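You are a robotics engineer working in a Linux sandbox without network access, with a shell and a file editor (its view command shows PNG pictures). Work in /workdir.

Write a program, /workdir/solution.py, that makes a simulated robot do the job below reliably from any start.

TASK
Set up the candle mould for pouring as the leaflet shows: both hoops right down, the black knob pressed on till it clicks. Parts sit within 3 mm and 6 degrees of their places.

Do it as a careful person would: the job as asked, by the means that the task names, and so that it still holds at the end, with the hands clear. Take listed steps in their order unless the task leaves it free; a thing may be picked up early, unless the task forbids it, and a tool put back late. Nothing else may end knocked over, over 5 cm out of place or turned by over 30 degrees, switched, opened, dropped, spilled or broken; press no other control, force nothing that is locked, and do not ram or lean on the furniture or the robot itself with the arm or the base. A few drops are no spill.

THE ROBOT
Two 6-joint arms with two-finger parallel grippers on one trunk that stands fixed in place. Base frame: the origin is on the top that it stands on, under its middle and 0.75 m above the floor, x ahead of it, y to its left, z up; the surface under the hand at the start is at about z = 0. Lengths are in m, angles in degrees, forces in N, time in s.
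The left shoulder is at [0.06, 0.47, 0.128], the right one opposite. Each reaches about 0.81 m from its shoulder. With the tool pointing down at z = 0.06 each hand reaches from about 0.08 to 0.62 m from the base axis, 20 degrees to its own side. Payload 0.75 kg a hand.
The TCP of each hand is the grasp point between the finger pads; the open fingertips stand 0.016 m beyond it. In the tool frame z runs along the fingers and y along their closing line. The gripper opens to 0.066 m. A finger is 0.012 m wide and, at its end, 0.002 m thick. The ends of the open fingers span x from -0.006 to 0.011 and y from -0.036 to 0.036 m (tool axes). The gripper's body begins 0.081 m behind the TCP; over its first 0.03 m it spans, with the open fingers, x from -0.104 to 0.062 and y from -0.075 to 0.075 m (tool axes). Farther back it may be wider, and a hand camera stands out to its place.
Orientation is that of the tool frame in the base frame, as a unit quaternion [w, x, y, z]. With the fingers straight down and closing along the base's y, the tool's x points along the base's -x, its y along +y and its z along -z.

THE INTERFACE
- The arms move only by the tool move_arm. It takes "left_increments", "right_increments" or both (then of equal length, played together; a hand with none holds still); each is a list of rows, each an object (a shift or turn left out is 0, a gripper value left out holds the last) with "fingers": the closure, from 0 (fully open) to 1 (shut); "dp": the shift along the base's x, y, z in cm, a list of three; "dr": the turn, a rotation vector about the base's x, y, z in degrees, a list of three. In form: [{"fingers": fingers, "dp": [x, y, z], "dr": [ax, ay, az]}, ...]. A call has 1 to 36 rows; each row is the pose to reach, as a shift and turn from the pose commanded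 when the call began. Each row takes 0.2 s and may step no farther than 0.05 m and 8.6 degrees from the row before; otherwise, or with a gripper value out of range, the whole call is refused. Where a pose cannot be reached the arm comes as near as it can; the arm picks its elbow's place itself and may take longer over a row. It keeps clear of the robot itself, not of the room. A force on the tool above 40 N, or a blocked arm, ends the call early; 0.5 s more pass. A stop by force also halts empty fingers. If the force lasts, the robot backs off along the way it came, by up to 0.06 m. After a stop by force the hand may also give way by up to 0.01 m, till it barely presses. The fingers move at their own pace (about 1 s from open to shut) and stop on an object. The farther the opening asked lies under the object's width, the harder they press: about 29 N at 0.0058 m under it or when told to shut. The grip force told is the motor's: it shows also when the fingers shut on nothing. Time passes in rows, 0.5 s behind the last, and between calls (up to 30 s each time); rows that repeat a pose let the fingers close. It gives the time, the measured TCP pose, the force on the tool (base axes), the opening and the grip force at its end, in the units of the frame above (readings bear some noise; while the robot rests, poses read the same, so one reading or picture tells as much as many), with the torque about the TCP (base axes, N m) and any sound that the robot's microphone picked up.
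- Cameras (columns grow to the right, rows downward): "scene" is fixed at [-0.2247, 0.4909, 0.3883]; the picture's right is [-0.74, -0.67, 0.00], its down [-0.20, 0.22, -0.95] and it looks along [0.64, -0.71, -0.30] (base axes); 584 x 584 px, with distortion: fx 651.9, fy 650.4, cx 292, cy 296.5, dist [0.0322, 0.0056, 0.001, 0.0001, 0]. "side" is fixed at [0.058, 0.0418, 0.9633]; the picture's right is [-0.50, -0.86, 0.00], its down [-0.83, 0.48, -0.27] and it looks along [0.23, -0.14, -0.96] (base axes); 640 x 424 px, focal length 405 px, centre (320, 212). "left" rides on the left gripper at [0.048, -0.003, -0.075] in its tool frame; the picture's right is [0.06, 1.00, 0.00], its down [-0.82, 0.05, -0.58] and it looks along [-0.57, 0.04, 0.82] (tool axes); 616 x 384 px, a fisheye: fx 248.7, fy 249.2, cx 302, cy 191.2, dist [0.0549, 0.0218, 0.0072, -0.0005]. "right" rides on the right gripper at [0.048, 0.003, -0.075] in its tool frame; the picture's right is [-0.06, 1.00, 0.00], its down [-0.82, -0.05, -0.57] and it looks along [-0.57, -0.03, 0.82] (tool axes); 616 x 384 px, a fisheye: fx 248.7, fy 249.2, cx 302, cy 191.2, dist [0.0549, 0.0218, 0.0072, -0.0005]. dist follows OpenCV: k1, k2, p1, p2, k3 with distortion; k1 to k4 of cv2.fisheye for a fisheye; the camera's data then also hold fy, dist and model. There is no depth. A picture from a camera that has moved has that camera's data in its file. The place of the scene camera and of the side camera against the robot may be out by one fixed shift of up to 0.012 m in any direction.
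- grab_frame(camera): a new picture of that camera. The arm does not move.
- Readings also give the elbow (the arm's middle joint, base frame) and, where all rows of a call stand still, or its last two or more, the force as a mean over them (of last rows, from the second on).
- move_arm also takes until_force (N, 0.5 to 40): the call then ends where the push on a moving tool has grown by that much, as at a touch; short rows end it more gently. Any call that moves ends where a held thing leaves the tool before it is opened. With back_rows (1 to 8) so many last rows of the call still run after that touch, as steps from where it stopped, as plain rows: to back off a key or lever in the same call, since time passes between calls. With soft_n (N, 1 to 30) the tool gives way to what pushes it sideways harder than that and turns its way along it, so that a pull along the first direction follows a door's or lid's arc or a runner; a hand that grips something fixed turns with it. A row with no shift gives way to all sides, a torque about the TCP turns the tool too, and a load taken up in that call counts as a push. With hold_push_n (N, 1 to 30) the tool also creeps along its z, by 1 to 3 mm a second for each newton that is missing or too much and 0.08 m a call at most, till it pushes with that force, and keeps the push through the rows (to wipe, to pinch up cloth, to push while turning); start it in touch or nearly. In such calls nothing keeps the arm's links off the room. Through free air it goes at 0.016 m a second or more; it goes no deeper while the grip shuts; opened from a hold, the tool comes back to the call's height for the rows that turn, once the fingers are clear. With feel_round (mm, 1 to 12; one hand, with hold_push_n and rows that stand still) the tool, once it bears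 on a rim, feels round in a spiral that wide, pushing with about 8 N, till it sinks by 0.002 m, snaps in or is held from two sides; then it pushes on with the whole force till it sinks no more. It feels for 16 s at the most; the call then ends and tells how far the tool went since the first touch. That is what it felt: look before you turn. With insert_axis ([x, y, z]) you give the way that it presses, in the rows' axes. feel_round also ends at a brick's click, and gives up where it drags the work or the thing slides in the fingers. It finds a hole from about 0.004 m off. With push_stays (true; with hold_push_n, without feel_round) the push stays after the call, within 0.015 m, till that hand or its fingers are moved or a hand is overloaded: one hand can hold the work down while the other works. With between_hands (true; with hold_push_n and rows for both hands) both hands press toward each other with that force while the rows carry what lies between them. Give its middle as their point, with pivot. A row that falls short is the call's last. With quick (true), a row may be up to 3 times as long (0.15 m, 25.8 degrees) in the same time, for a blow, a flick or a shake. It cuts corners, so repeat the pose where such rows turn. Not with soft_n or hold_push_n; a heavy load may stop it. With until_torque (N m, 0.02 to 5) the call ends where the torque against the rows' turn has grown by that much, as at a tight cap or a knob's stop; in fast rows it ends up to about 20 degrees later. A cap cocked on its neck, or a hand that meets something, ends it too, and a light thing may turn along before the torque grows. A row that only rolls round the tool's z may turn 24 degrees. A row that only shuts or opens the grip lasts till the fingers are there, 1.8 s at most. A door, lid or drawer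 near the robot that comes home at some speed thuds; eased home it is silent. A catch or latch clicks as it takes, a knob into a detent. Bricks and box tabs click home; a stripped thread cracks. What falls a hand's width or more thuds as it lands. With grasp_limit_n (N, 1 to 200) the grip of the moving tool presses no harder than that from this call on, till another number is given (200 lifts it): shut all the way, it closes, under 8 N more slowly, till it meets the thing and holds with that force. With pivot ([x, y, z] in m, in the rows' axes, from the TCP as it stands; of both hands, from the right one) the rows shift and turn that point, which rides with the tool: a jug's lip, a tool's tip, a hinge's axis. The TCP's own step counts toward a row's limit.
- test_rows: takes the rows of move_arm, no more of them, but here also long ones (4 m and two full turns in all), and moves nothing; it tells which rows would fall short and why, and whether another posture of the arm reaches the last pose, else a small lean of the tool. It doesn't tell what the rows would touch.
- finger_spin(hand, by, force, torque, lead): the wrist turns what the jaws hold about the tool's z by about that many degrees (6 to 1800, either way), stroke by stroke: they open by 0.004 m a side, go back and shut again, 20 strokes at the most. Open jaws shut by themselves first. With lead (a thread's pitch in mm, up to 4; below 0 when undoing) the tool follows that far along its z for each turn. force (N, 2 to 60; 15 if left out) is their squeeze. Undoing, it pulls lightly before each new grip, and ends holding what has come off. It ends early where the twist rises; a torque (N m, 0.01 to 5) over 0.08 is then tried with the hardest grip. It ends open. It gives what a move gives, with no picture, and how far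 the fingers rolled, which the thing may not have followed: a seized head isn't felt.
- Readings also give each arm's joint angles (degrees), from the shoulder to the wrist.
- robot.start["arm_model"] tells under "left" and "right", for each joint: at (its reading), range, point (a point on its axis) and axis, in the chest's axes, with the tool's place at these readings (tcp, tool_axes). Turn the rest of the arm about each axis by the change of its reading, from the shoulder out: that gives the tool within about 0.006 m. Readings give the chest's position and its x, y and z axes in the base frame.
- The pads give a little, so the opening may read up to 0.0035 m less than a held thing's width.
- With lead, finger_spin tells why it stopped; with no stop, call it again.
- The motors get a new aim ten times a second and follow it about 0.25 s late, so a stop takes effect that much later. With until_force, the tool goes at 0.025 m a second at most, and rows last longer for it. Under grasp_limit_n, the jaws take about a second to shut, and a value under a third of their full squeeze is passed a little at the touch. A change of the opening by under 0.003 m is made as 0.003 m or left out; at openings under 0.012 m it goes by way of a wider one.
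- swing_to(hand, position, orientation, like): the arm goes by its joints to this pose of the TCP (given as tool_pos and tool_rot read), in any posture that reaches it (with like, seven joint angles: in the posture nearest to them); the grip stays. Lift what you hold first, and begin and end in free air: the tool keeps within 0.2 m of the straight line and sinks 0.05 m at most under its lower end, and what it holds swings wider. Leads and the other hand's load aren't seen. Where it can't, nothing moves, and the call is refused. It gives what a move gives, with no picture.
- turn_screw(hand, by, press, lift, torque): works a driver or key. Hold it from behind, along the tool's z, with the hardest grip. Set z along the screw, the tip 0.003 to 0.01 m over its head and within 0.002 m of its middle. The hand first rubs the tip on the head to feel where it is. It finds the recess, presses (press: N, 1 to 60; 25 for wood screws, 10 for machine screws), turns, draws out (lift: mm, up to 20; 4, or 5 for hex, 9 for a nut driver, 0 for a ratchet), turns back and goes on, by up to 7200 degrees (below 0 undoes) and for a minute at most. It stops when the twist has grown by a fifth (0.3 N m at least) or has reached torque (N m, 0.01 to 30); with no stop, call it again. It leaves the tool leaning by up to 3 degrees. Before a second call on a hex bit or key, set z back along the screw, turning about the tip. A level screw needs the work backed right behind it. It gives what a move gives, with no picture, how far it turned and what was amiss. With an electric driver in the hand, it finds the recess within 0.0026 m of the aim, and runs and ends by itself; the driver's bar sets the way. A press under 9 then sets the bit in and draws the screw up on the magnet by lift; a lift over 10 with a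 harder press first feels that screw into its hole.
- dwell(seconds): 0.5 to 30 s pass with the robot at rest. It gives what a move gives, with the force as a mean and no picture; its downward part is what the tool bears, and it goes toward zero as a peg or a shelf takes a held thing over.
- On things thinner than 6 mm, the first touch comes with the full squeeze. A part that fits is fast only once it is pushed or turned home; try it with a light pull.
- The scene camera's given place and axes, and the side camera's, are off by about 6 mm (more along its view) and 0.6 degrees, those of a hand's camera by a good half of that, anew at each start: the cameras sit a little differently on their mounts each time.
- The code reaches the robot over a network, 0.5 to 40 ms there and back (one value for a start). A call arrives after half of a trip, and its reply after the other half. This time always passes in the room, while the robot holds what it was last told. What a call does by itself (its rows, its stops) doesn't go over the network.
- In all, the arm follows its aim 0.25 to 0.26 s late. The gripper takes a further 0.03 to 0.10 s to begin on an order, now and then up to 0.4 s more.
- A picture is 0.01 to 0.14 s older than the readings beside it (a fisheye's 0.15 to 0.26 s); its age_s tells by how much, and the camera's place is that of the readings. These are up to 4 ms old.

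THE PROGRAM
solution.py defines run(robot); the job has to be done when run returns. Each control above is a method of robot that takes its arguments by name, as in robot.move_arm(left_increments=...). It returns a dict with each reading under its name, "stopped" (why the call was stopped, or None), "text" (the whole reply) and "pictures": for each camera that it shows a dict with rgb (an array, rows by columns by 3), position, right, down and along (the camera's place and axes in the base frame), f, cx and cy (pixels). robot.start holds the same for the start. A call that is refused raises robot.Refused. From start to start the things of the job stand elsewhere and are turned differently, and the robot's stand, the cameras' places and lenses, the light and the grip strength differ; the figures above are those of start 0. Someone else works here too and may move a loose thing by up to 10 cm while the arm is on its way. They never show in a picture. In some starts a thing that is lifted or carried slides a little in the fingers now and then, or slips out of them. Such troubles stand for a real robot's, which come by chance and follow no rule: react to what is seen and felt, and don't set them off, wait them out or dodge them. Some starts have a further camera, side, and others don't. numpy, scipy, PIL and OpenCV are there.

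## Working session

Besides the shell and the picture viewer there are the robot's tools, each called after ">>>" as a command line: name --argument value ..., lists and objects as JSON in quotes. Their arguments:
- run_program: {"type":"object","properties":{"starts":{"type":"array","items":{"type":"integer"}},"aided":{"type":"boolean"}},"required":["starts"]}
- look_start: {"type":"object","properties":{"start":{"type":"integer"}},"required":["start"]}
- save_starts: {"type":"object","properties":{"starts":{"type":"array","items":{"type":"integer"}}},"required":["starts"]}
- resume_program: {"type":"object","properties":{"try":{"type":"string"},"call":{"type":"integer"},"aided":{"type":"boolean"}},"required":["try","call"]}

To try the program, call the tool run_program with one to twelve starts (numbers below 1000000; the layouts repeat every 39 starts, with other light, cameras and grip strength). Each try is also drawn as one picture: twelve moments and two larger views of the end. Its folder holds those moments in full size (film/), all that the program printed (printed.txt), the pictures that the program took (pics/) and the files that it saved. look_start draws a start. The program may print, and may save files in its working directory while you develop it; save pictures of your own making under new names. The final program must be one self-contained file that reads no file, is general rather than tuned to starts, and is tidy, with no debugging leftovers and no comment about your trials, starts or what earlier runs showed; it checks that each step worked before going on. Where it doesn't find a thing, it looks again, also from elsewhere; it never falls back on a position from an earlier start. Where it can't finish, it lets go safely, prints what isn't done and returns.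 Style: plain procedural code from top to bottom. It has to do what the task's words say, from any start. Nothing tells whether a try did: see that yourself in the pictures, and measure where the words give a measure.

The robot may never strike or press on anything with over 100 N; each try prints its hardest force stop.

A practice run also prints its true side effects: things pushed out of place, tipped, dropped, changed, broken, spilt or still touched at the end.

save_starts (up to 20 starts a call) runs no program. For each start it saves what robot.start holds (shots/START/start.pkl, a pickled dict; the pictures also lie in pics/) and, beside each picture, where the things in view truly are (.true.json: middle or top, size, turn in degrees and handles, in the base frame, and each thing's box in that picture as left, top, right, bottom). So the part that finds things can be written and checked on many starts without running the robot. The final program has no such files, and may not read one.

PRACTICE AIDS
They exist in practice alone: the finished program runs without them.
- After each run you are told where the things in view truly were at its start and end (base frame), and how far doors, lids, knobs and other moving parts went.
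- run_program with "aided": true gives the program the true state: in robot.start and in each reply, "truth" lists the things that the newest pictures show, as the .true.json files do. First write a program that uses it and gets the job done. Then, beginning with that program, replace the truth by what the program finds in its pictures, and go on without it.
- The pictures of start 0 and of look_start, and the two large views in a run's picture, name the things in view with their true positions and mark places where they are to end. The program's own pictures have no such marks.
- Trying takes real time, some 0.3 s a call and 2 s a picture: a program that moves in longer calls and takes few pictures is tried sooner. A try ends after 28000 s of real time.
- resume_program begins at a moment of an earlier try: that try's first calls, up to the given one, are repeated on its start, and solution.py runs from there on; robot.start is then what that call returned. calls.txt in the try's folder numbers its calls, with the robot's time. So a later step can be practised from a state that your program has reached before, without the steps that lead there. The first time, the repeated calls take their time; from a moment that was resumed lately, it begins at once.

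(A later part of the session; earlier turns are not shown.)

View /workdir/runs/039_start404/film.png

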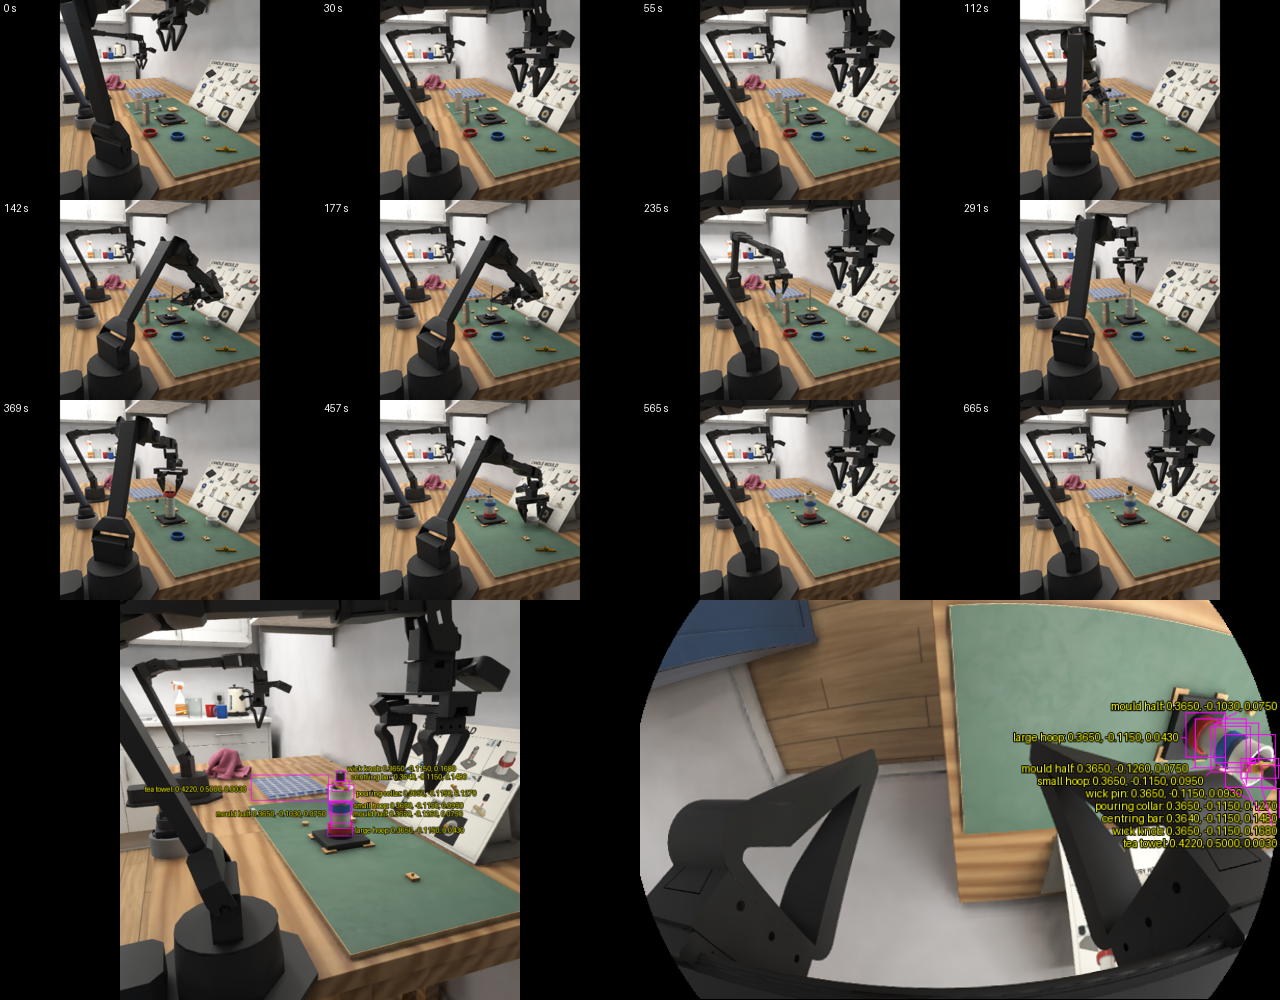

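```bash
cd /workdir; ls runs/039_start400; for d in runs/039_start4*; do echo $d $(grep -ci "thud" $d/calls.txt) $(grep -ci "snap\|click" $d/calls.txt); done; tail -5 runs/039_start400/calls.txt | cut -c1-300
```

```text
calls.txt
film
film.png
pics
printed.txt
solution.py
runs/039_start400 0 0
runs/039_start401 0 0
runs/039_start402 0 0
runs/039_start403 0 0
runs/039_start404 0 0
runs/039_start405 0 0
runs/039_start406 0 0
runs/039_start407 0 0
runs/039_start408 0 0
runs/039_start409 0 0
runs/039_start410 0 0
runs/039_start411 0 0
362 762.3 s move_arm
363 762.3 s grab_frame
364 768.1 s move_arm
365 768.1 s grab_frame
366 775.7 s move_arm
```

>>> run_program --starts '[412,413,414,415,416,417,418,419,420,421,422,423]' --aided false

```text
start 412: the program ran to its end; ended at 543 s after 228 calls; force stops 0; side effects: none; picture: runs/040_start412/film.png
truly, at the start (base frame, m): wick pin middle [0.544, 0.019, 0.051], turned -93.0 degrees; mould half middle [0.263, -0.045, 0.059], turned 28.0 degrees; mould half middle [0.243, 0.042, 0.059], turned 73.0 degrees; large hoop middle [0.243, -0.197, 0.017], turned 145.0 degrees; small hoop middle [0.273, -0.314, 0.017], turned -19.0 degrees; pouring collar middle [0.486, -0.113, 0.023], turned -61.0 degrees; centring bar middle [0.457, -0.415, 0.016], turned -83.0 degrees; wick knob middle [0.361, 0.168, 0.02], turned -149.0 degrees; tea towel middle [0.421, 0.5, 0.003], its own corners [[0.536, 0.667, 0.001], [0.531, 0.665, 0.003], [0.532, 0.659, 0.004], [0.532, 0.654, 0.006]], 26% lying open; mould base middle [0.365, -0.115, 0.022], turned -90.0 degrees; mould kit board middle [0.385, -0.115, 0.011], turned -90.0 degrees; ball finial middle [0.46, -0.16, 0.672], turned -90.0 degrees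; mould leaflet middle [0.67, -0.115, 0.133], turned -90.0 degrees
truly, at the end (base frame, m): wick pin middle [0.366, -0.115, 0.093], turned -12.0 degrees; mould half middle [0.366, -0.126, 0.075], turned -90.0 degrees; mould half middle [0.366, -0.103, 0.075], turned 90.0 degrees; large hoop middle [0.365, -0.114, 0.043], turned 116.0 degrees; small hoop middle [0.365, -0.115, 0.095], turned -1.0 degrees; pouring collar middle [0.366, -0.115, 0.127], turned -31.0 degrees; centring bar middle [0.365, -0.115, 0.148], turned -90.0 degrees; wick knob middle [0.366, -0.115, 0.168], turned -164.0 degrees; tea towel middle [0.421, 0.5, 0.003], its own corners [[0.536, 0.667, 0.001], [0.531, 0.665, 0.003], [0.532, 0.659, 0.004], [0.532, 0.654, 0.006]], 26% lying open
The mould is set up.

start 413: the program ran to its end; ended at 597 s after 257 calls; force stops 0; side effects: none; picture: runs/040_start413/film.png
truly, at the start (base frame, m): wick pin middle [0.471, -0.171, 0.087], turned -125.0 degrees; mould half middle [0.294, -0.006, 0.059], turned -122.0 degrees; mould half middle [0.25, 0.165, 0.059], turned -12.0 degrees; large hoop middle [0.289, -0.256, 0.017], turned -173.0 degrees; small hoop middle [0.315, -0.335, 0.017], turned -90.0 degrees; pouring collar middle [0.514, 0.047, 0.023], turned -93.0 degrees; centring bar middle [0.394, -0.41, 0.016], turned -48.0 degrees; wick knob middle [0.4, 0.167, 0.02], turned 47.0 degrees; tea towel middle [0.421, 0.5, 0.003], its own corners [[0.536, 0.667, 0.001], [0.531, 0.665, 0.003], [0.532, 0.659, 0.004], [0.532, 0.654, 0.006]], 26% lying open; mould base middle [0.365, -0.115, 0.022], turned -90.0 degrees; mould kit board middle [0.385, -0.115, 0.011], turned -90.0 degrees
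truly, at the end (base frame, m): wick pin middle [0.366, -0.115, 0.093], turned -65.0 degrees; mould half middle [0.365, -0.126, 0.075], turned -91.0 degrees; mould half middle [0.366, -0.103, 0.075], turned 89.0 degrees; large hoop middle [0.366, -0.114, 0.043], turned 171.0 degrees; small hoop middle [0.366, -0.114, 0.095], turned -74.0 degrees; pouring collar middle [0.366, -0.115, 0.127], turned -77.0 degrees; centring bar middle [0.366, -0.115, 0.148], turned 90.0 degrees; wick knob middle [0.366, -0.115, 0.168], turned 32.0 degrees; tea towel middle [0.421, 0.5, 0.003], its own corners [[0.536, 0.667, 0.001], [0.531, 0.665, 0.003], [0.532, 0.659, 0.004], [0.532, 0.654, 0.006]], 26% lying open
The mould is set up.

start 414: the program ran to its end; ended at 644 s after 272 calls; force stops 0; side effects: none; picture: runs/040_start414/film.png
truly, at the start (base frame, m): wick pin middle [0.433, 0.088, 0.087], turned 95.0 degrees; mould half middle [0.272, -0.063, 0.059], turned -3.0 degrees; mould half middle [0.281, 0.12, 0.059], turned -177.0 degrees; large hoop middle [0.238, -0.16, 0.017], turned 8.0 degrees; small hoop middle [0.259, -0.346, 0.017], turned 59.0 degrees; pouring collar middle [0.517, 0.045, 0.023], turned -9.0 degrees; centring bar middle [0.445, -0.432, 0.016], turned 135.0 degrees; wick knob middle [0.437, 0.156, 0.02], turned -86.0 degrees; mould base middle [0.365, -0.115, 0.022], turned -90.0 degrees; mould kit board middle [0.385, -0.115, 0.011], turned -90.0 degrees; mould leaflet middle [0.67, -0.115, 0.133], turned -90.0 degrees
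truly, at the end (base frame, m): wick pin middle [0.365, -0.115, 0.093], turned 85.0 degrees; mould half middle [0.365, -0.103, 0.075], turned 90.0 degrees; mould half middle [0.365, -0.126, 0.075], turned -89.0 degrees; large hoop middle [0.365, -0.114, 0.043], turned 2.0 degrees; small hoop middle [0.365, -0.115, 0.095], turned 73.0 degrees; pouring collar middle [0.365, -0.114, 0.127], turned -9.0 degrees; centring bar middle [0.365, -0.115, 0.148], turned -90.0 degrees; wick knob middle [0.365, -0.115, 0.168], turned -101.0 degrees; tea towel middle [0.421, 0.5, 0.003], its own corners [[0.536, 0.667, 0.001], [0.531, 0.665, 0.003], [0.532, 0.659, 0.004], [0.532, 0.654, 0.006]], 26% lying open
large hoop: it isn't where it was
The mould is set up.

start 415: the program ran to its end; ended at 529 s after 221 calls; force stops 0; side effects: none; picture: runs/040_start415/film.png
truly, at the start (base frame, m): wick pin middle [0.343, -0.005, 0.087], turned -47.0 degrees; mould half middle [0.201, -0.109, 0.059], turned 64.0 degrees; mould half middle [0.204, -0.018, 0.059], turned -133.0 degrees; large hoop middle [0.203, -0.233, 0.017], turned -98.0 degrees; small hoop middle [0.221, -0.333, 0.017], turned -164.0 degrees; pouring collar middle [0.446, -0.138, 0.023], turned -112.0 degrees; centring bar middle [0.329, -0.349, 0.02], turned -148.0 degrees; wick knob middle [0.351, 0.176, 0.02], turned 123.0 degrees; tea towel middle [0.371, 0.5, 0.003], its own corners [[0.486, 0.667, 0.001], [0.481, 0.665, 0.003], [0.482, 0.659, 0.004], [0.482, 0.654, 0.006]], 26% lying open
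truly, at the end (base frame, m): wick pin middle [0.315, -0.115, 0.093], turned -47.0 degrees; mould half middle [0.315, -0.103, 0.075], turned 90.0 degrees; mould half middle [0.315, -0.126, 0.075], turned -90.0 degrees; large hoop middle [0.316, -0.115, 0.043], turned -106.0 degrees; small hoop middle [0.316, -0.115, 0.095], turned -154.0 degrees; pouring collar middle [0.315, -0.115, 0.127], turned -111.0 degrees; centring bar middle [0.315, -0.115, 0.148], turned -87.0 degrees; wick knob middle [0.315, -0.115, 0.168], turned 46.0 degrees; tea towel middle [0.371, 0.5, 0.003], its own corners [[0.486, 0.667, 0.001], [0.481, 0.665, 0.003], [0.482, 0.659, 0.004], [0.482, 0.654, 0.006]], 26% lying open
The mould is set up.

start 416: the program ran to its end; ended at 683 s after 319 calls; force stops 0; side effects: none; picture: runs/040_start416/film.png
truly, at the start (base frame, m): wick pin middle [0.516, 0.001, 0.087], turned -110.0 degrees; mould half middle [0.276, -0.022, 0.059], turned 122.0 degrees; mould half middle [0.271, 0.037, 0.059], turned -154.0 degrees; large hoop middle [0.225, -0.25, 0.017], turned 162.0 degrees; small hoop middle [0.235, -0.34, 0.017], turned 88.0 degrees; pouring collar middle [0.463, -0.26, 0.023], turned 66.0 degrees; centring bar middle [0.458, -0.358, 0.016], turned -40.0 degrees; wick knob middle [0.444, 0.189, 0.02], turned 150.0 degrees; mould base middle [0.365, -0.115, 0.022], turned -90.0 degrees; mould kit board middle [0.385, -0.115, 0.011], turned -90.0 degrees; mould leaflet middle [0.668, -0.148, 0.133], turned -90.0 degrees
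truly, at the end (base frame, m): wick pin middle [0.366, -0.115, 0.093], turned -105.0 degrees; mould half middle [0.366, -0.126, 0.075], turned -90.0 degrees; mould half middle [0.366, -0.103, 0.075], turned 89.0 degrees; large hoop middle [0.366, -0.115, 0.043], turned 146.0 degrees; small hoop middle [0.365, -0.115, 0.095], turned 89.0 degrees; pouring collar middle [0.366, -0.115, 0.127], turned 80.0 degrees; centring bar middle [0.365, -0.115, 0.148], turned 90.0 degrees; wick knob middle [0.366, -0.115, 0.168], turned 90.0 degrees; tea towel middle [0.421, 0.5, 0.003], its own corners [[0.536, 0.667, 0.001], [0.531, 0.665, 0.003], [0.532, 0.659, 0.004], [0.532, 0.654, 0.006]], 26% lying open
The mould is set up.

start 417: the program ran to its end; ended at 701 s after 289 calls; force stops 0; side effects: none; picture: runs/040_start417/film.png
truly, at the start (base frame, m): wick pin middle [0.522, -0.185, 0.087], turned -170.0 degrees; mould half middle [0.272, -0.021, 0.059], turned -126.0 degrees; mould half middle [0.307, 0.054, 0.059], turned -76.0 degrees; large hoop middle [0.257, -0.201, 0.017], turned -30.0 degrees; small hoop middle [0.238, -0.366, 0.017], turned -143.0 degrees; pouring collar middle [0.485, -0.062, 0.023], turned -151.0 degrees; centring bar middle [0.363, -0.423, 0.016], turned 119.0 degrees; wick knob middle [0.479, 0.134, 0.02], turned -63.0 degrees; mould base middle [0.365, -0.115, 0.022], turned -90.0 degrees; mould kit board middle [0.385, -0.115, 0.011], turned -90.0 degrees; mould leaflet middle [0.667, -0.097, 0.133], turned -90.0 degrees
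truly, at the end (base frame, m): wick pin middle [0.365, -0.115, 0.093], turned -154.0 degrees; mould half middle [0.365, -0.127, 0.075], turned -90.0 degrees; mould half middle [0.365, -0.103, 0.075], turned 90.0 degrees; large hoop middle [0.366, -0.116, 0.043], turned 45.0 degrees; small hoop middle [0.366, -0.114, 0.095], turned -127.0 degrees; pouring collar middle [0.366, -0.115, 0.127], turned -136.0 degrees; centring bar middle [0.365, -0.115, 0.148], turned -90.0 degrees; wick knob middle [0.365, -0.115, 0.168], turned -94.0 degrees; tea towel middle [0.421, 0.5, 0.003], its own corners [[0.536, 0.667, 0.001], [0.531, 0.665, 0.003], [0.532, 0.659, 0.004], [0.532, 0.654, 0.006]], 26% lying open
bar: it isn't where it was
The mould is set up.

start 418: the program ran to its end; ended at 563 s after 240 calls; force stops 0; side effects: none; picture: runs/040_start418/film.png
truly, at the start (base frame, m): wick pin middle [0.528, -0.137, 0.087], turned 26.0 degrees; mould half middle [0.319, 0.175, 0.059], turned 136.0 degrees; mould half middle [0.215, 0.063, 0.059], turned -27.0 degrees; large hoop middle [0.248, -0.279, 0.017], turned 86.0 degrees; small hoop middle [0.273, -0.416, 0.017], turned -179.0 degrees; pouring collar middle [0.41, -0.229, 0.023], turned -54.0 degrees; centring bar middle [0.466, -0.415, 0.016], turned -150.0 degrees; wick knob middle [0.387, 0.11, 0.02], turned 32.0 degrees; tea towel middle [0.421, 0.5, 0.003], its own corners [[0.536, 0.667, 0.001], [0.531, 0.665, 0.003], [0.532, 0.659, 0.004], [0.532, 0.654, 0.006]], 26% lying open; mould base middle [0.365, -0.115, 0.022], turned -90.0 degrees; mould kit board middle [0.385, -0.115, 0.011], turned -90.0 degrees; mould leaflet middle [0.67, -0.115, 0.133], turned -90.0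 degrees
truly, at the end (base frame, m): wick pin middle [0.366, -0.114, 0.093], turned 39.0 degrees; mould half middle [0.366, -0.103, 0.075], turned 89.0 degrees; mould half middle [0.365, -0.126, 0.075], turned -91.0 degrees; large hoop middle [0.366, -0.114, 0.043], turned 85.0 degrees; small hoop middle [0.365, -0.115, 0.095], turned -149.0 degrees; pouring collar middle [0.365, -0.115, 0.127], turned -55.0 degrees; centring bar middle [0.366, -0.114, 0.148], turned -90.0 degrees; wick knob middle [0.366, -0.114, 0.168], turned 2.0 degrees; tea towel middle [0.421, 0.5, 0.003], its own corners [[0.536, 0.667, 0.001], [0.531, 0.665, 0.003], [0.532, 0.659, 0.004], [0.532, 0.654, 0.006]], 26% lying open
The mould is set up.

start 419: the program ran to its end; ended at 687 s after 274 calls; force stops 0; side effects: none; picture: runs/040_start419/film.png
truly, at the start (base frame, m): wick pin middle [0.525, -0.093, 0.087], turned 57.0 degrees; mould half middle [0.229, -0.214, 0.059], turned -55.0 degrees; mould half middle [0.344, 0.185, 0.059], turned -48.0 degrees; large hoop middle [0.32, -0.266, 0.017], turned 11.0 degrees; small hoop middle [0.247, -0.348, 0.017], turned -146.0 degrees; pouring collar middle [0.527, 0.013, 0.023], turned 98.0 degrees; centring bar middle [0.447, -0.381, 0.016], turned 155.0 degrees; wick knob middle [0.488, 0.173, 0.02], turned -178.0 degrees; mould base middle [0.365, -0.115, 0.022], turned -90.0 degrees; mould kit board middle [0.385, -0.115, 0.011], turned -90.0 degrees; mould leaflet middle [0.67, -0.115, 0.133], turned -90.0 degrees
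truly, at the end (base frame, m): wick pin middle [0.365, -0.115, 0.093], turned 55.0 degrees; mould half middle [0.365, -0.103, 0.075], turned 90.0 degrees; mould half middle [0.365, -0.127, 0.075], turned -90.0 degrees; large hoop middle [0.365, -0.116, 0.043], turned 40.0 degrees; small hoop middle [0.365, -0.115, 0.095], turned -133.0 degrees; pouring collar middle [0.365, -0.115, 0.127], turned 98.0 degrees; centring bar middle [0.365, -0.115, 0.148], turned -90.0 degrees; wick knob middle [0.365, -0.115, 0.168], turned 115.0 degrees; tea towel middle [0.422, 0.5, 0.003], its own corners [[0.536, 0.667, 0.001], [0.531, 0.665, 0.003], [0.532, 0.658, 0.004], [0.532, 0.654, 0.006]], 26% lying open
first half: the right arm was stopped: stopped in row 6 (right hand): the held thing left the tool; the commanded pose is now the measured one
The mould is set up.

start 420: the program ran to its end; ended at 691 s after 287 calls; force stops 0; side effects: none; picture: runs/040_start420/film.png
truly, at the start (base frame, m): wick pin middle [0.362, 0.022, 0.087], turned -10.0 degrees; mould half middle [0.291, 0.063, 0.059], turned -54.0 degrees; mould half middle [0.225, 0.103, 0.059], turned -5.0 degrees; large hoop middle [0.272, -0.294, 0.017], turned 140.0 degrees; small hoop middle [0.277, -0.418, 0.017], turned -111.0 degrees; pouring collar middle [0.503, -0.226, 0.023], turned -124.0 degrees; centring bar middle [0.453, -0.425, 0.016], turned 52.0 degrees; wick knob middle [0.36, 0.133, 0.02], turned 144.0 degrees; mould base middle [0.365, -0.115, 0.022], turned -90.0 degrees; mould kit board middle [0.385, -0.115, 0.011], turned -90.0 degrees; mould leaflet middle [0.67, -0.115, 0.133], turned -90.0 degrees
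truly, at the end (base frame, m): wick pin middle [0.365, -0.115, 0.093], turned -11.0 degrees; mould half middle [0.365, -0.103, 0.075], turned 90.0 degrees; mould half middle [0.365, -0.126, 0.075], turned -90.0 degrees; large hoop middle [0.365, -0.115, 0.043], turned 140.0 degrees; small hoop middle [0.366, -0.114, 0.095], turned -78.0 degrees; pouring collar middle [0.366, -0.114, 0.127], turned -77.0 degrees; centring bar middle [0.365, -0.114, 0.148], turned -90.0 degrees; wick knob middle [0.365, -0.115, 0.168], turned 72.0 degrees; tea towel middle [0.422, 0.5, 0.003], its own corners [[0.536, 0.667, 0.001], [0.531, 0.665, 0.003], [0.532, 0.658, 0.004], [0.532, 0.654, 0.006]], 26% lying open
bar: it isn't where it was
The mould is set up.

start 421: the program ran to its end; ended at 551 s after 242 calls; force stops 0; side effects: none; picture: runs/040_start421/film.png
truly, at the start (base frame, m): wick pin middle [0.291, 0.023, 0.087], turned 87.0 degrees; mould half middle [0.189, -0.029, 0.059], turned 111.0 degrees; mould half middle [0.2, -0.131, 0.059], turned -81.0 degrees; large hoop middle [0.181, -0.218, 0.017], turned 76.0 degrees; small hoop middle [0.191, -0.366, 0.017], turned 157.0 degrees; pouring collar middle [0.44, -0.147, 0.023], turned -110.0 degrees; centring bar middle [0.353, -0.443, 0.016], turned 93.0 degrees; wick knob middle [0.319, 0.144, 0.02], turned 29.0 degrees; tea towel middle [0.372, 0.45, 0.003], its own corners [[0.486, 0.617, 0.001], [0.481, 0.615, 0.003], [0.482, 0.608, 0.004], [0.482, 0.604, 0.006]], 26% lying open; mould base middle [0.315, -0.165, 0.022], turned -90.0 degrees; mould kit board middle [0.335, -0.165, 0.011], turned -90.0 degrees; mould leaflet middle [0.62, -0.165, 0.133], turned -90.0 degrees
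truly, at the end (base frame, m): wick pin middle [0.315, -0.165, 0.093], turned 73.0 degrees; mould half middle [0.315, -0.153, 0.075], turned 90.0 degrees; mould half middle [0.315, -0.177, 0.075], turned -89.0 degrees; large hoop middle [0.315, -0.165, 0.043], turned 33.0 degrees; small hoop middle [0.315, -0.165, 0.095], turned 158.0 degrees; pouring collar middle [0.315, -0.165, 0.127], turned -110.0 degrees; centring bar middle [0.315, -0.165, 0.148], turned -89.0 degrees; wick knob middle [0.315, -0.165, 0.168], turned -17.0 degrees; tea towel middle [0.372, 0.45, 0.003], its own corners [[0.486, 0.617, 0.001], [0.481, 0.615, 0.003], [0.482, 0.608, 0.004], [0.482, 0.604, 0.006]], 26% lying open; mould base middle [0.315, -0.165, 0.022], turned -90.0 degrees; mould kit board middle [0.335, -0.165, 0.011], turned -90.0 degrees
The mould is set up.

start 422: the program ran to its end; ended at 641 s after 262 calls; force stops 0; side effects: none; picture: runs/040_start422/film.png
truly, at the start (base frame, m): wick pin middle [0.459, -0.108, 0.02], turned 29.0 degrees; mould half middle [0.235, -0.066, 0.059], turned 27.0 degrees; mould half middle [0.335, 0.204, 0.059], turned -103.0 degrees; large hoop middle [0.234, -0.18, 0.017], turned 104.0 degrees; small hoop middle [0.258, -0.266, 0.017], turned 33.0 degrees; pouring collar middle [0.44, -0.228, 0.023], turned -114.0 degrees; centring bar middle [0.46, -0.373, 0.016], turned -38.0 degrees; wick knob middle [0.484, 0.139, 0.02], turned 156.0 degrees; mould base middle [0.365, -0.115, 0.022], turned -90.0 degrees; mould kit board middle [0.385, -0.115, 0.011], turned -90.0 degrees; mould leaflet middle [0.67, -0.115, 0.133], turned -90.0 degrees; ball finial middle [0.46, -0.16, 0.672], turned -90.0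 degrees
truly, at the end (base frame, m): wick pin middle [0.365, -0.115, 0.093], turned 147.0 degrees; mould half middle [0.365, -0.126, 0.075], turned -89.0 degrees; mould half middle [0.365, -0.103, 0.075], turned 91.0 degrees; large hoop middle [0.365, -0.114, 0.043], turned 56.0 degrees; small hoop middle [0.365, -0.115, 0.095], turned 31.0 degrees; pouring collar middle [0.365, -0.115, 0.127], turned -129.0 degrees; centring bar middle [0.365, -0.115, 0.148], turned 89.0 degrees; wick knob middle [0.365, -0.115, 0.168], turned 110.0 degrees; tea towel middle [0.421, 0.5, 0.003], its own corners [[0.536, 0.667, 0.001], [0.531, 0.665, 0.003], [0.532, 0.659, 0.004], [0.532, 0.654, 0.006]], 26% lying open
knob: it isn't where it was
The mould is set up.

start 423: the program ran to its end; ended at 543 s after 229 calls; force stops 0; side effects: none; picture: runs/040_start423/film.png
truly, at the start (base frame, m): wick pin middle [0.483, -0.155, 0.087], turned 139.0 degrees; mould half middle [0.232, 0.012, 0.059], turned -144.0 degrees; mould half middle [0.299, 0.028, 0.059], turned 18.0 degrees; large hoop middle [0.256, -0.248, 0.017], turned -160.0 degrees; small hoop middle [0.247, -0.396, 0.017], turned 160.0 degrees; pouring collar middle [0.514, -0.249, 0.023], turned -84.0 degrees; centring bar middle [0.374, -0.445, 0.016], turned -137.0 degrees; wick knob middle [0.468, 0.122, 0.02], turned -114.0 degrees; tea towel middle [0.422, 0.45, 0.003], its own corners [[0.536, 0.617, 0.001], [0.531, 0.615, 0.003], [0.532, 0.608, 0.004], [0.532, 0.604, 0.006]], 26% lying open; mould base middle [0.365, -0.165, 0.022], turned -90.0 degrees; mould kit board middle [0.385, -0.165, 0.011], turned -90.0 degrees
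truly, at the end (base frame, m): wick pin middle [0.365, -0.165, 0.093], turned 140.0 degrees; mould half middle [0.365, -0.176, 0.075], turned -89.0 degrees; mould half middle [0.365, -0.154, 0.075], turned 91.0 degrees; large hoop middle [0.366, -0.165, 0.043], turned -84.0 degrees; small hoop middle [0.365, -0.165, 0.095], turned 178.0 degrees; pouring collar middle [0.366, -0.165, 0.127], turned -39.0 degrees; centring bar middle [0.365, -0.165, 0.148], turned -90.0 degrees; wick knob middle [0.365, -0.165, 0.168], turned -174.0 degrees; tea towel middle [0.422, 0.45, 0.003], its own corners [[0.536, 0.617, 0.001], [0.531, 0.615, 0.003], [0.532, 0.608, 0.004], [0.532, 0.604, 0.006]], 26% lying open; mould base middle [0.365, -0.165, 0.022], turned -90.0 degrees; mould kit board middle [0.385, -0.165, 0.011], turned -90.0 degrees
The mould is set up.
```

>>> run_program --starts '[424,425,426,427,428,429,430,431]' --aided false

```text
start 424: the program ran to its end; ended at 627 s after 266 calls; force stops 0; side effects: none; picture: runs/041_start424/film.png
truly, at the start (base frame, m): wick pin middle [0.473, -0.091, 0.087], turned -162.0 degrees; mould half middle [0.251, -0.075, 0.059], turned 119.0 degrees; mould half middle [0.279, 0.181, 0.059], turned 0.0 degrees; large hoop middle [0.27, -0.239, 0.017], turned -145.0 degrees; small hoop middle [0.276, -0.357, 0.017], turned -169.0 degrees; pouring collar middle [0.491, 0.082, 0.023], turned 172.0 degrees; centring bar middle [0.449, -0.395, 0.016], turned -115.0 degrees; wick knob middle [0.405, 0.149, 0.02], turned 166.0 degrees; mould base middle [0.365, -0.115, 0.022], turned -90.0 degrees; mould kit board middle [0.385, -0.115, 0.011], turned -90.0 degrees; mould leaflet middle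 [0.67, -0.115, 0.133], turned -90.0 degrees
truly, at the end (base frame, m): wick pin middle [0.366, -0.114, 0.093], turned -160.0 degrees; mould half middle [0.366, -0.103, 0.075], turned 90.0 degrees; mould half middle [0.365, -0.127, 0.075], turned -90.0 degrees; large hoop middle [0.365, -0.115, 0.043], turned -144.0 degrees; small hoop middle [0.365, -0.115, 0.095], turned -157.0 degrees; pouring collar middle [0.366, -0.115, 0.127], turned 171.0 degrees; centring bar middle [0.366, -0.115, 0.148], turned -92.0 degrees; wick knob middle [0.366, -0.114, 0.168], turned 150.0 degrees; tea towel middle [0.421, 0.5, 0.003], its own corners [[0.536, 0.667, 0.001], [0.531, 0.665, 0.003], [0.532, 0.659, 0.004], [0.532, 0.654, 0.006]], 26% lying open
knob: it isn't where it was
The mould is set up.

start 425: the program ran to its end; ended at 634 s after 268 calls; force stops 0; side effects: none; picture: runs/041_start425/film.png
truly, at the start (base frame, m): wick pin middle [0.485, -0.016, 0.087], turned 8.0 degrees; mould half middle [0.328, 0.061, 0.059], turned -93.0 degrees; mould half middle [0.256, -0.072, 0.059], turned 92.0 degrees; large hoop middle [0.307, -0.303, 0.017], turned -112.0 degrees; small hoop middle [0.302, -0.424, 0.017], turned -27.0 degrees; pouring collar middle [0.484, -0.106, 0.023], turned 50.0 degrees; centring bar middle [0.467, -0.392, 0.016], turned -125.0 degrees; wick knob middle [0.387, 0.122, 0.02], turned -81.0 degrees; tea towel middle [0.422, 0.5, 0.003], its own corners [[0.536, 0.667, 0.001], [0.531, 0.665, 0.003], [0.532, 0.658, 0.004], [0.532, 0.654, 0.006]], 26% lying open; mould base middle [0.365, -0.115, 0.022], turned -90.0 degrees; mould kit board middle [0.385, -0.115, 0.011], turned -90.0 degrees; mould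 leaflet middle [0.67, -0.115, 0.133], turned -90.0 degrees
truly, at the end (base frame, m): wick pin middle [0.365, -0.116, 0.093], turned 4.0 degrees; mould half middle [0.365, -0.104, 0.075], turned 91.0 degrees; mould half middle [0.366, -0.127, 0.075], turned -89.0 degrees; large hoop middle [0.365, -0.116, 0.043], turned -96.0 degrees; small hoop middle [0.365, -0.115, 0.095], turned 22.0 degrees; pouring collar middle [0.365, -0.116, 0.127], turned 6.0 degrees; centring bar middle [0.364, -0.116, 0.148], turned -93.0 degrees; wick knob middle [0.365, -0.116, 0.168], turned -113.0 degrees; tea towel middle [0.422, 0.5, 0.003], its own corners [[0.536, 0.667, 0.001], [0.531, 0.665, 0.003], [0.532, 0.658, 0.004], [0.532, 0.654, 0.006]], 26% lying open
The mould is set up.

start 426: the program ran to its end; ended at 626 s after 267 calls; force stops 0; side effects: none; picture: runs/041_start426/film.png
truly, at the start (base frame, m): wick pin middle [0.379, -0.268, 0.087], turned 180.0 degrees; mould half middle [0.26, 0.09, 0.059], turned 34.0 degrees; mould half middle [0.25, 0.023, 0.059], turned 91.0 degrees; large hoop middle [0.301, -0.218, 0.017], turned 76.0 degrees; small hoop middle [0.304, -0.387, 0.017], turned 85.0 degrees; pouring collar middle [0.497, -0.236, 0.023], turned -62.0 degrees; centring bar middle [0.475, -0.394, 0.016], turned -113.0 degrees; wick knob middle [0.464, 0.172, 0.02], turned -149.0 degrees; tea towel middle [0.421, 0.5, 0.003], its own corners [[0.536, 0.667, 0.001], [0.531, 0.665, 0.003], [0.532, 0.659, 0.004], [0.532, 0.654, 0.006]], 26% lying open; mould base middle [0.365, -0.115, 0.022], turned -90.0 degrees; mould kit board middle [0.385, -0.115, 0.011], turned -90.0 degrees
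truly, at the end (base frame, m): wick pin middle [0.365, -0.115, 0.093], turned -165.0 degrees; mould half middle [0.365, -0.127, 0.075], turned -90.0 degrees; mould half middle [0.365, -0.104, 0.075], turned 90.0 degrees; large hoop middle [0.365, -0.115, 0.043], turned 61.0 degrees; small hoop middle [0.364, -0.115, 0.095], turned 113.0 degrees; pouring collar middle [0.365, -0.116, 0.127], turned -17.0 degrees; centring bar middle [0.365, -0.115, 0.148], turned -90.0 degrees; wick knob middle [0.365, -0.115, 0.168], turned 166.0 degrees; tea towel middle [0.421, 0.5, 0.003], its own corners [[0.536, 0.667, 0.001], [0.531, 0.665, 0.003], [0.532, 0.659, 0.004], [0.532, 0.654, 0.006]], 26% lying open
large hoop: it isn't where it was
The mould is set up.

start 427: the program ran to its end; ended at 675 s after 298 calls; force stops 0; side effects: none; picture: runs/041_start427/film.png
truly, at the start (base frame, m): wick pin middle [0.362, -0.024, 0.087], turned 100.0 degrees; mould half middle [0.229, 0.077, 0.059], turned 121.0 degrees; mould half middle [0.278, 0.149, 0.059], turned 87.0 degrees; large hoop middle [0.248, -0.179, 0.017], turned 83.0 degrees; small hoop middle [0.322, -0.296, 0.017], turned 138.0 degrees; pouring collar middle [0.484, -0.064, 0.023], turned 61.0 degrees; centring bar middle [0.442, -0.36, 0.016], turned 88.0 degrees; wick knob middle [0.358, 0.158, 0.02], turned 14.0 degrees; mould base middle [0.365, -0.115, 0.022], turned -90.0 degrees; mould kit board middle [0.385, -0.115, 0.011], turned -90.0 degrees; mould leaflet middle [0.67, -0.115, 0.133], turned -90.0 degrees
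truly, at the end (base frame, m): wick pin middle [0.365, -0.115, 0.093], turned 89.0 degrees; mould half middle [0.365, -0.126, 0.075], turned -90.0 degrees; mould half middle [0.366, -0.103, 0.075], turned 89.0 degrees; large hoop middle [0.366, -0.115, 0.043], turned 36.0 degrees; small hoop middle [0.366, -0.115, 0.095], turned 155.0 degrees; pouring collar middle [0.365, -0.116, 0.127], turned 58.0 degrees; centring bar middle [0.365, -0.115, 0.148], turned 90.0 degrees; wick knob middle [0.365, -0.115, 0.168], turned -24.0 degrees; tea towel middle [0.421, 0.5, 0.003], its own corners [[0.536, 0.667, 0.001], [0.531, 0.665, 0.003], [0.532, 0.659, 0.004], [0.532, 0.654, 0.006]], 26% lying open
The mould is set up.

start 428: the program ran to its end; ended at 603 s after 248 calls; force stops 0; side effects: none; picture: runs/041_start428/film.png
truly, at the start (base frame, m): wick pin middle [0.437, 0.104, 0.087], turned 81.0 degrees; mould half middle [0.233, 0.118, 0.059], turned -156.0 degrees; mould half middle [0.233, 0.049, 0.059], turned -140.0 degrees; large hoop middle [0.279, -0.243, 0.017], turned -168.0 degrees; small hoop middle [0.262, -0.326, 0.017], turned 117.0 degrees; pouring collar middle [0.438, -0.265, 0.023], turned -128.0 degrees; centring bar middle [0.384, -0.366, 0.02], turned 50.0 degrees; wick knob middle [0.465, 0.209, 0.02], turned -80.0 degrees; mould base middle [0.365, -0.115, 0.022], turned -90.0 degrees; mould kit board middle [0.385, -0.115, 0.011], turned -90.0 degrees; mould leaflet middle [0.668, -0.125, 0.133], turned -90.0 degrees
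truly, at the end (base frame, m): wick pin middle [0.365, -0.115, 0.093], turned 171.0 degrees; mould half middle [0.365, -0.127, 0.075], turned -91.0 degrees; mould half middle [0.366, -0.104, 0.075], turned 89.0 degrees; large hoop middle [0.365, -0.115, 0.043], turned 177.0 degrees; small hoop middle [0.365, -0.115, 0.095], turned 134.0 degrees; pouring collar middle [0.365, -0.116, 0.127], turned -112.0 degrees; centring bar middle [0.366, -0.115, 0.148], turned 90.0 degrees; wick knob middle [0.365, -0.115, 0.168], turned -141.0 degrees; tea towel middle [0.422, 0.5, 0.003], its own corners [[0.536, 0.667, 0.001], [0.531, 0.665, 0.003], [0.532, 0.658, 0.004], [0.532, 0.654, 0.006]], 26% lying open
The mould is set up.

start 429: the program ran to its end; ended at 10 s after 5 calls; force stops 0; side effects: none; picture: runs/041_start429/film.png
truly, at the start (base frame, m): wick pin middle [0.486, -0.127, 0.087], turned 5.0 degrees; mould half middle [0.293, 0.003, 0.059], turned -43.0 degrees; mould half middle [0.254, 0.129, 0.059], turned -46.0 degrees; large hoop middle [0.222, -0.214, 0.017], turned 58.0 degrees; small hoop middle [0.319, -0.229, 0.017], turned 72.0 degrees; pouring collar middle [0.499, -0.246, 0.023], turned 115.0 degrees; centring bar middle [0.448, -0.342, 0.016], turned -111.0 degrees; wick knob middle [0.396, 0.182, 0.02], turned 13.0 degrees; mould base middle [0.365, -0.115, 0.022], turned -90.0 degrees; mould kit board middle [0.385, -0.115, 0.011], turned -90.0 degrees; mould leaflet middle [0.669, -0.105, 0.133], turned -91.0 degrees
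truly, at the end (base frame, m): wick pin middle [0.486, -0.127, 0.087], turned 5.0 degrees; mould half middle [0.293, 0.003, 0.059], turned -43.0 degrees; mould half middle [0.254, 0.129, 0.059], turned -46.0 degrees; large hoop middle [0.222, -0.214, 0.017], turned 58.0 degrees; small hoop middle [0.319, -0.229, 0.017], turned 72.0 degrees; pouring collar middle [0.499, -0.246, 0.023], turned 115.0 degrees; centring bar middle [0.448, -0.342, 0.016], turned -111.0 degrees; wick knob middle [0.396, 0.182, 0.02], turned 13.0 degrees; mould base middle [0.365, -0.115, 0.022], turned -90.0 degrees; mould kit board middle [0.385, -0.115, 0.011], turned -90.0 degrees; mould leaflet middle [0.669, -0.105, 0.133], turned -91.0 degrees
pin: the left arm was stopped: stopped in row 29 (left hand): the arm was blocked; the commanded pose is now the measured one
clearing up: the left arm was stopped: a row fell short
clearing up: the left arm was stopped: a row fell short
clearing up: the left arm was stopped: a row fell short
clearing up: the left arm was stopped: a row fell short
Not done: pin, first half, second half, large hoop, small hoop, collar, bar, knob

start 430: the program ran to its end; ended at 549 s after 256 calls; force stops 0; side effects: none; picture: runs/041_start430/film.png
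truly, at the start (base frame, m): wick pin middle [0.43, -0.009, 0.087], turned -45.0 degrees; mould half middle [0.286, 0.071, 0.059], turned -8.0 degrees; mould half middle [0.196, -0.203, 0.059], turned 141.0 degrees; large hoop middle [0.198, -0.299, 0.017], turned -140.0 degrees; small hoop middle [0.176, -0.39, 0.017], turned -95.0 degrees; pouring collar middle [0.436, -0.23, 0.023], turned -32.0 degrees; centring bar middle [0.436, -0.467, 0.016], turned -50.0 degrees; wick knob middle [0.407, 0.062, 0.02], turned -43.0 degrees; tea towel middle [0.372, 0.4, 0.003], its own corners [[0.486, 0.567, 0.001], [0.481, 0.565, 0.003], [0.482, 0.559, 0.004], [0.482, 0.554, 0.006]], 26% lying open; mould base middle [0.315, -0.215, 0.022], turned -90.0 degrees; mould kit board middle [0.335, -0.215, 0.011], turned -90.0 degrees
truly, at the end (base frame, m): wick pin middle [0.315, -0.215, 0.093], turned -60.0 degrees; mould half middle [0.315, -0.203, 0.075], turned 90.0 degrees; mould half middle [0.315, -0.227, 0.075], turned -90.0 degrees; large hoop middle [0.315, -0.215, 0.043], turned 174.0 degrees; small hoop middle [0.176, -0.39, 0.017], turned -95.0 degrees; pouring collar middle [0.436, -0.23, 0.023], turned -32.0 degrees; centring bar middle [0.436, -0.467, 0.016], turned -50.0 degrees; wick knob middle [0.407, 0.062, 0.02], turned -43.0 degrees; tea towel middle [0.372, 0.4, 0.003], its own corners [[0.486, 0.567, 0.001], [0.481, 0.565, 0.003], [0.482, 0.559, 0.004], [0.482, 0.554, 0.006]], 26% lying open; mould base middle [0.315, -0.215, 0.022], turned -90.0 degrees; mould kit board middle [0.335, -0.215, 0.011], turned -90.0 degrees
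small hoop: the right arm was stopped: a row fell short
small hoop: the right arm was stopped: a row fell short
small hoop: the right arm was stopped: a row fell short
small hoop: the right arm was stopped: a row fell short
small hoop: the right arm was stopped: a row fell short
small hoop: the right arm was stopped: a row fell short
small hoop: the right arm was stopped: a row fell short
small hoop: the right arm was stopped: a row fell short
small hoop: the right arm was stopped: a row fell short
small hoop: the right arm was stopped: a row fell short
small hoop: the right arm was stopped: a row fell short
small hoop: the right arm was stopped: a row fell short
small hoop: the right arm was stopped: a row fell short
small hoop: the right arm was stopped: a row fell short
small hoop: the right arm was stopped: a row fell short
small hoop: the right arm was stopped: a row fell short
small hoop: the right arm was stopped: a row fell short
small hoop: the right arm was stopped: a row fell short
small hoop: the right arm was stopped: a row fell short
small hoop: the right arm was stopped: a row fell short
small hoop: the right arm was stopped: a row fell short
small hoop: the right arm was stopped: a row fell short
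small hoop: the right arm was stopped: a row fell short
small hoop: the right arm was stopped: a row fell short
Not done: small hoop, collar, bar, knob

start 431: the program ran to its end; ended at 563 s after 247 calls; force stops 0; side effects: none; picture: runs/041_start431/film.png
truly, at the start (base frame, m): wick pin middle [0.342, -0.077, 0.087], turned -175.0 degrees; mould half middle [0.263, -0.062, 0.059], turned -158.0 degrees; mould half middle [0.235, 0.039, 0.059], turned 13.0 degrees; large hoop middle [0.285, -0.3, 0.017], turned -175.0 degrees; small hoop middle [0.266, -0.425, 0.017], turned -177.0 degrees; pouring collar middle [0.428, -0.269, 0.023], turned -151.0 degrees; centring bar middle [0.365, -0.483, 0.016], turned 36.0 degrees; wick knob middle [0.436, 0.116, 0.02], turned 73.0 degrees; tea towel middle [0.422, 0.45, 0.003], its own corners [[0.536, 0.617, 0.001], [0.531, 0.615, 0.003], [0.532, 0.608, 0.004], [0.532, 0.604, 0.006]], 26% lying open; mould base middle [0.365, -0.165, 0.022], turned -90.0 degrees; mould kit board middle [0.385, -0.165, 0.011], turned -90.0 degrees
truly, at the end (base frame, m): wick pin middle [0.365, -0.165, 0.093], turned -178.0 degrees; mould half middle [0.365, -0.176, 0.075], turned -89.0 degrees; mould half middle [0.365, -0.154, 0.075], turned 91.0 degrees; large hoop middle [0.365, -0.165, 0.043], turned -163.0 degrees; small hoop middle [0.365, -0.165, 0.095], turned -146.0 degrees; pouring collar middle [0.365, -0.165, 0.127], turned -61.0 degrees; centring bar middle [0.365, -0.165, 0.148], turned 90.0 degrees; wick knob middle [0.365, -0.165, 0.168], turned 25.0 degrees; tea towel middle [0.422, 0.45, 0.003], its own corners [[0.536, 0.617, 0.001], [0.531, 0.615, 0.003], [0.532,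 0.608, 0.004], [0.532, 0.604, 0.006]], 26% lying open; mould base middle [0.365, -0.165, 0.022], turned -90.0 degrees; mould kit board middle [0.385, -0.165, 0.011], turned -90.0 degrees
large hoop: it isn't where it was
The mould is set up.
```

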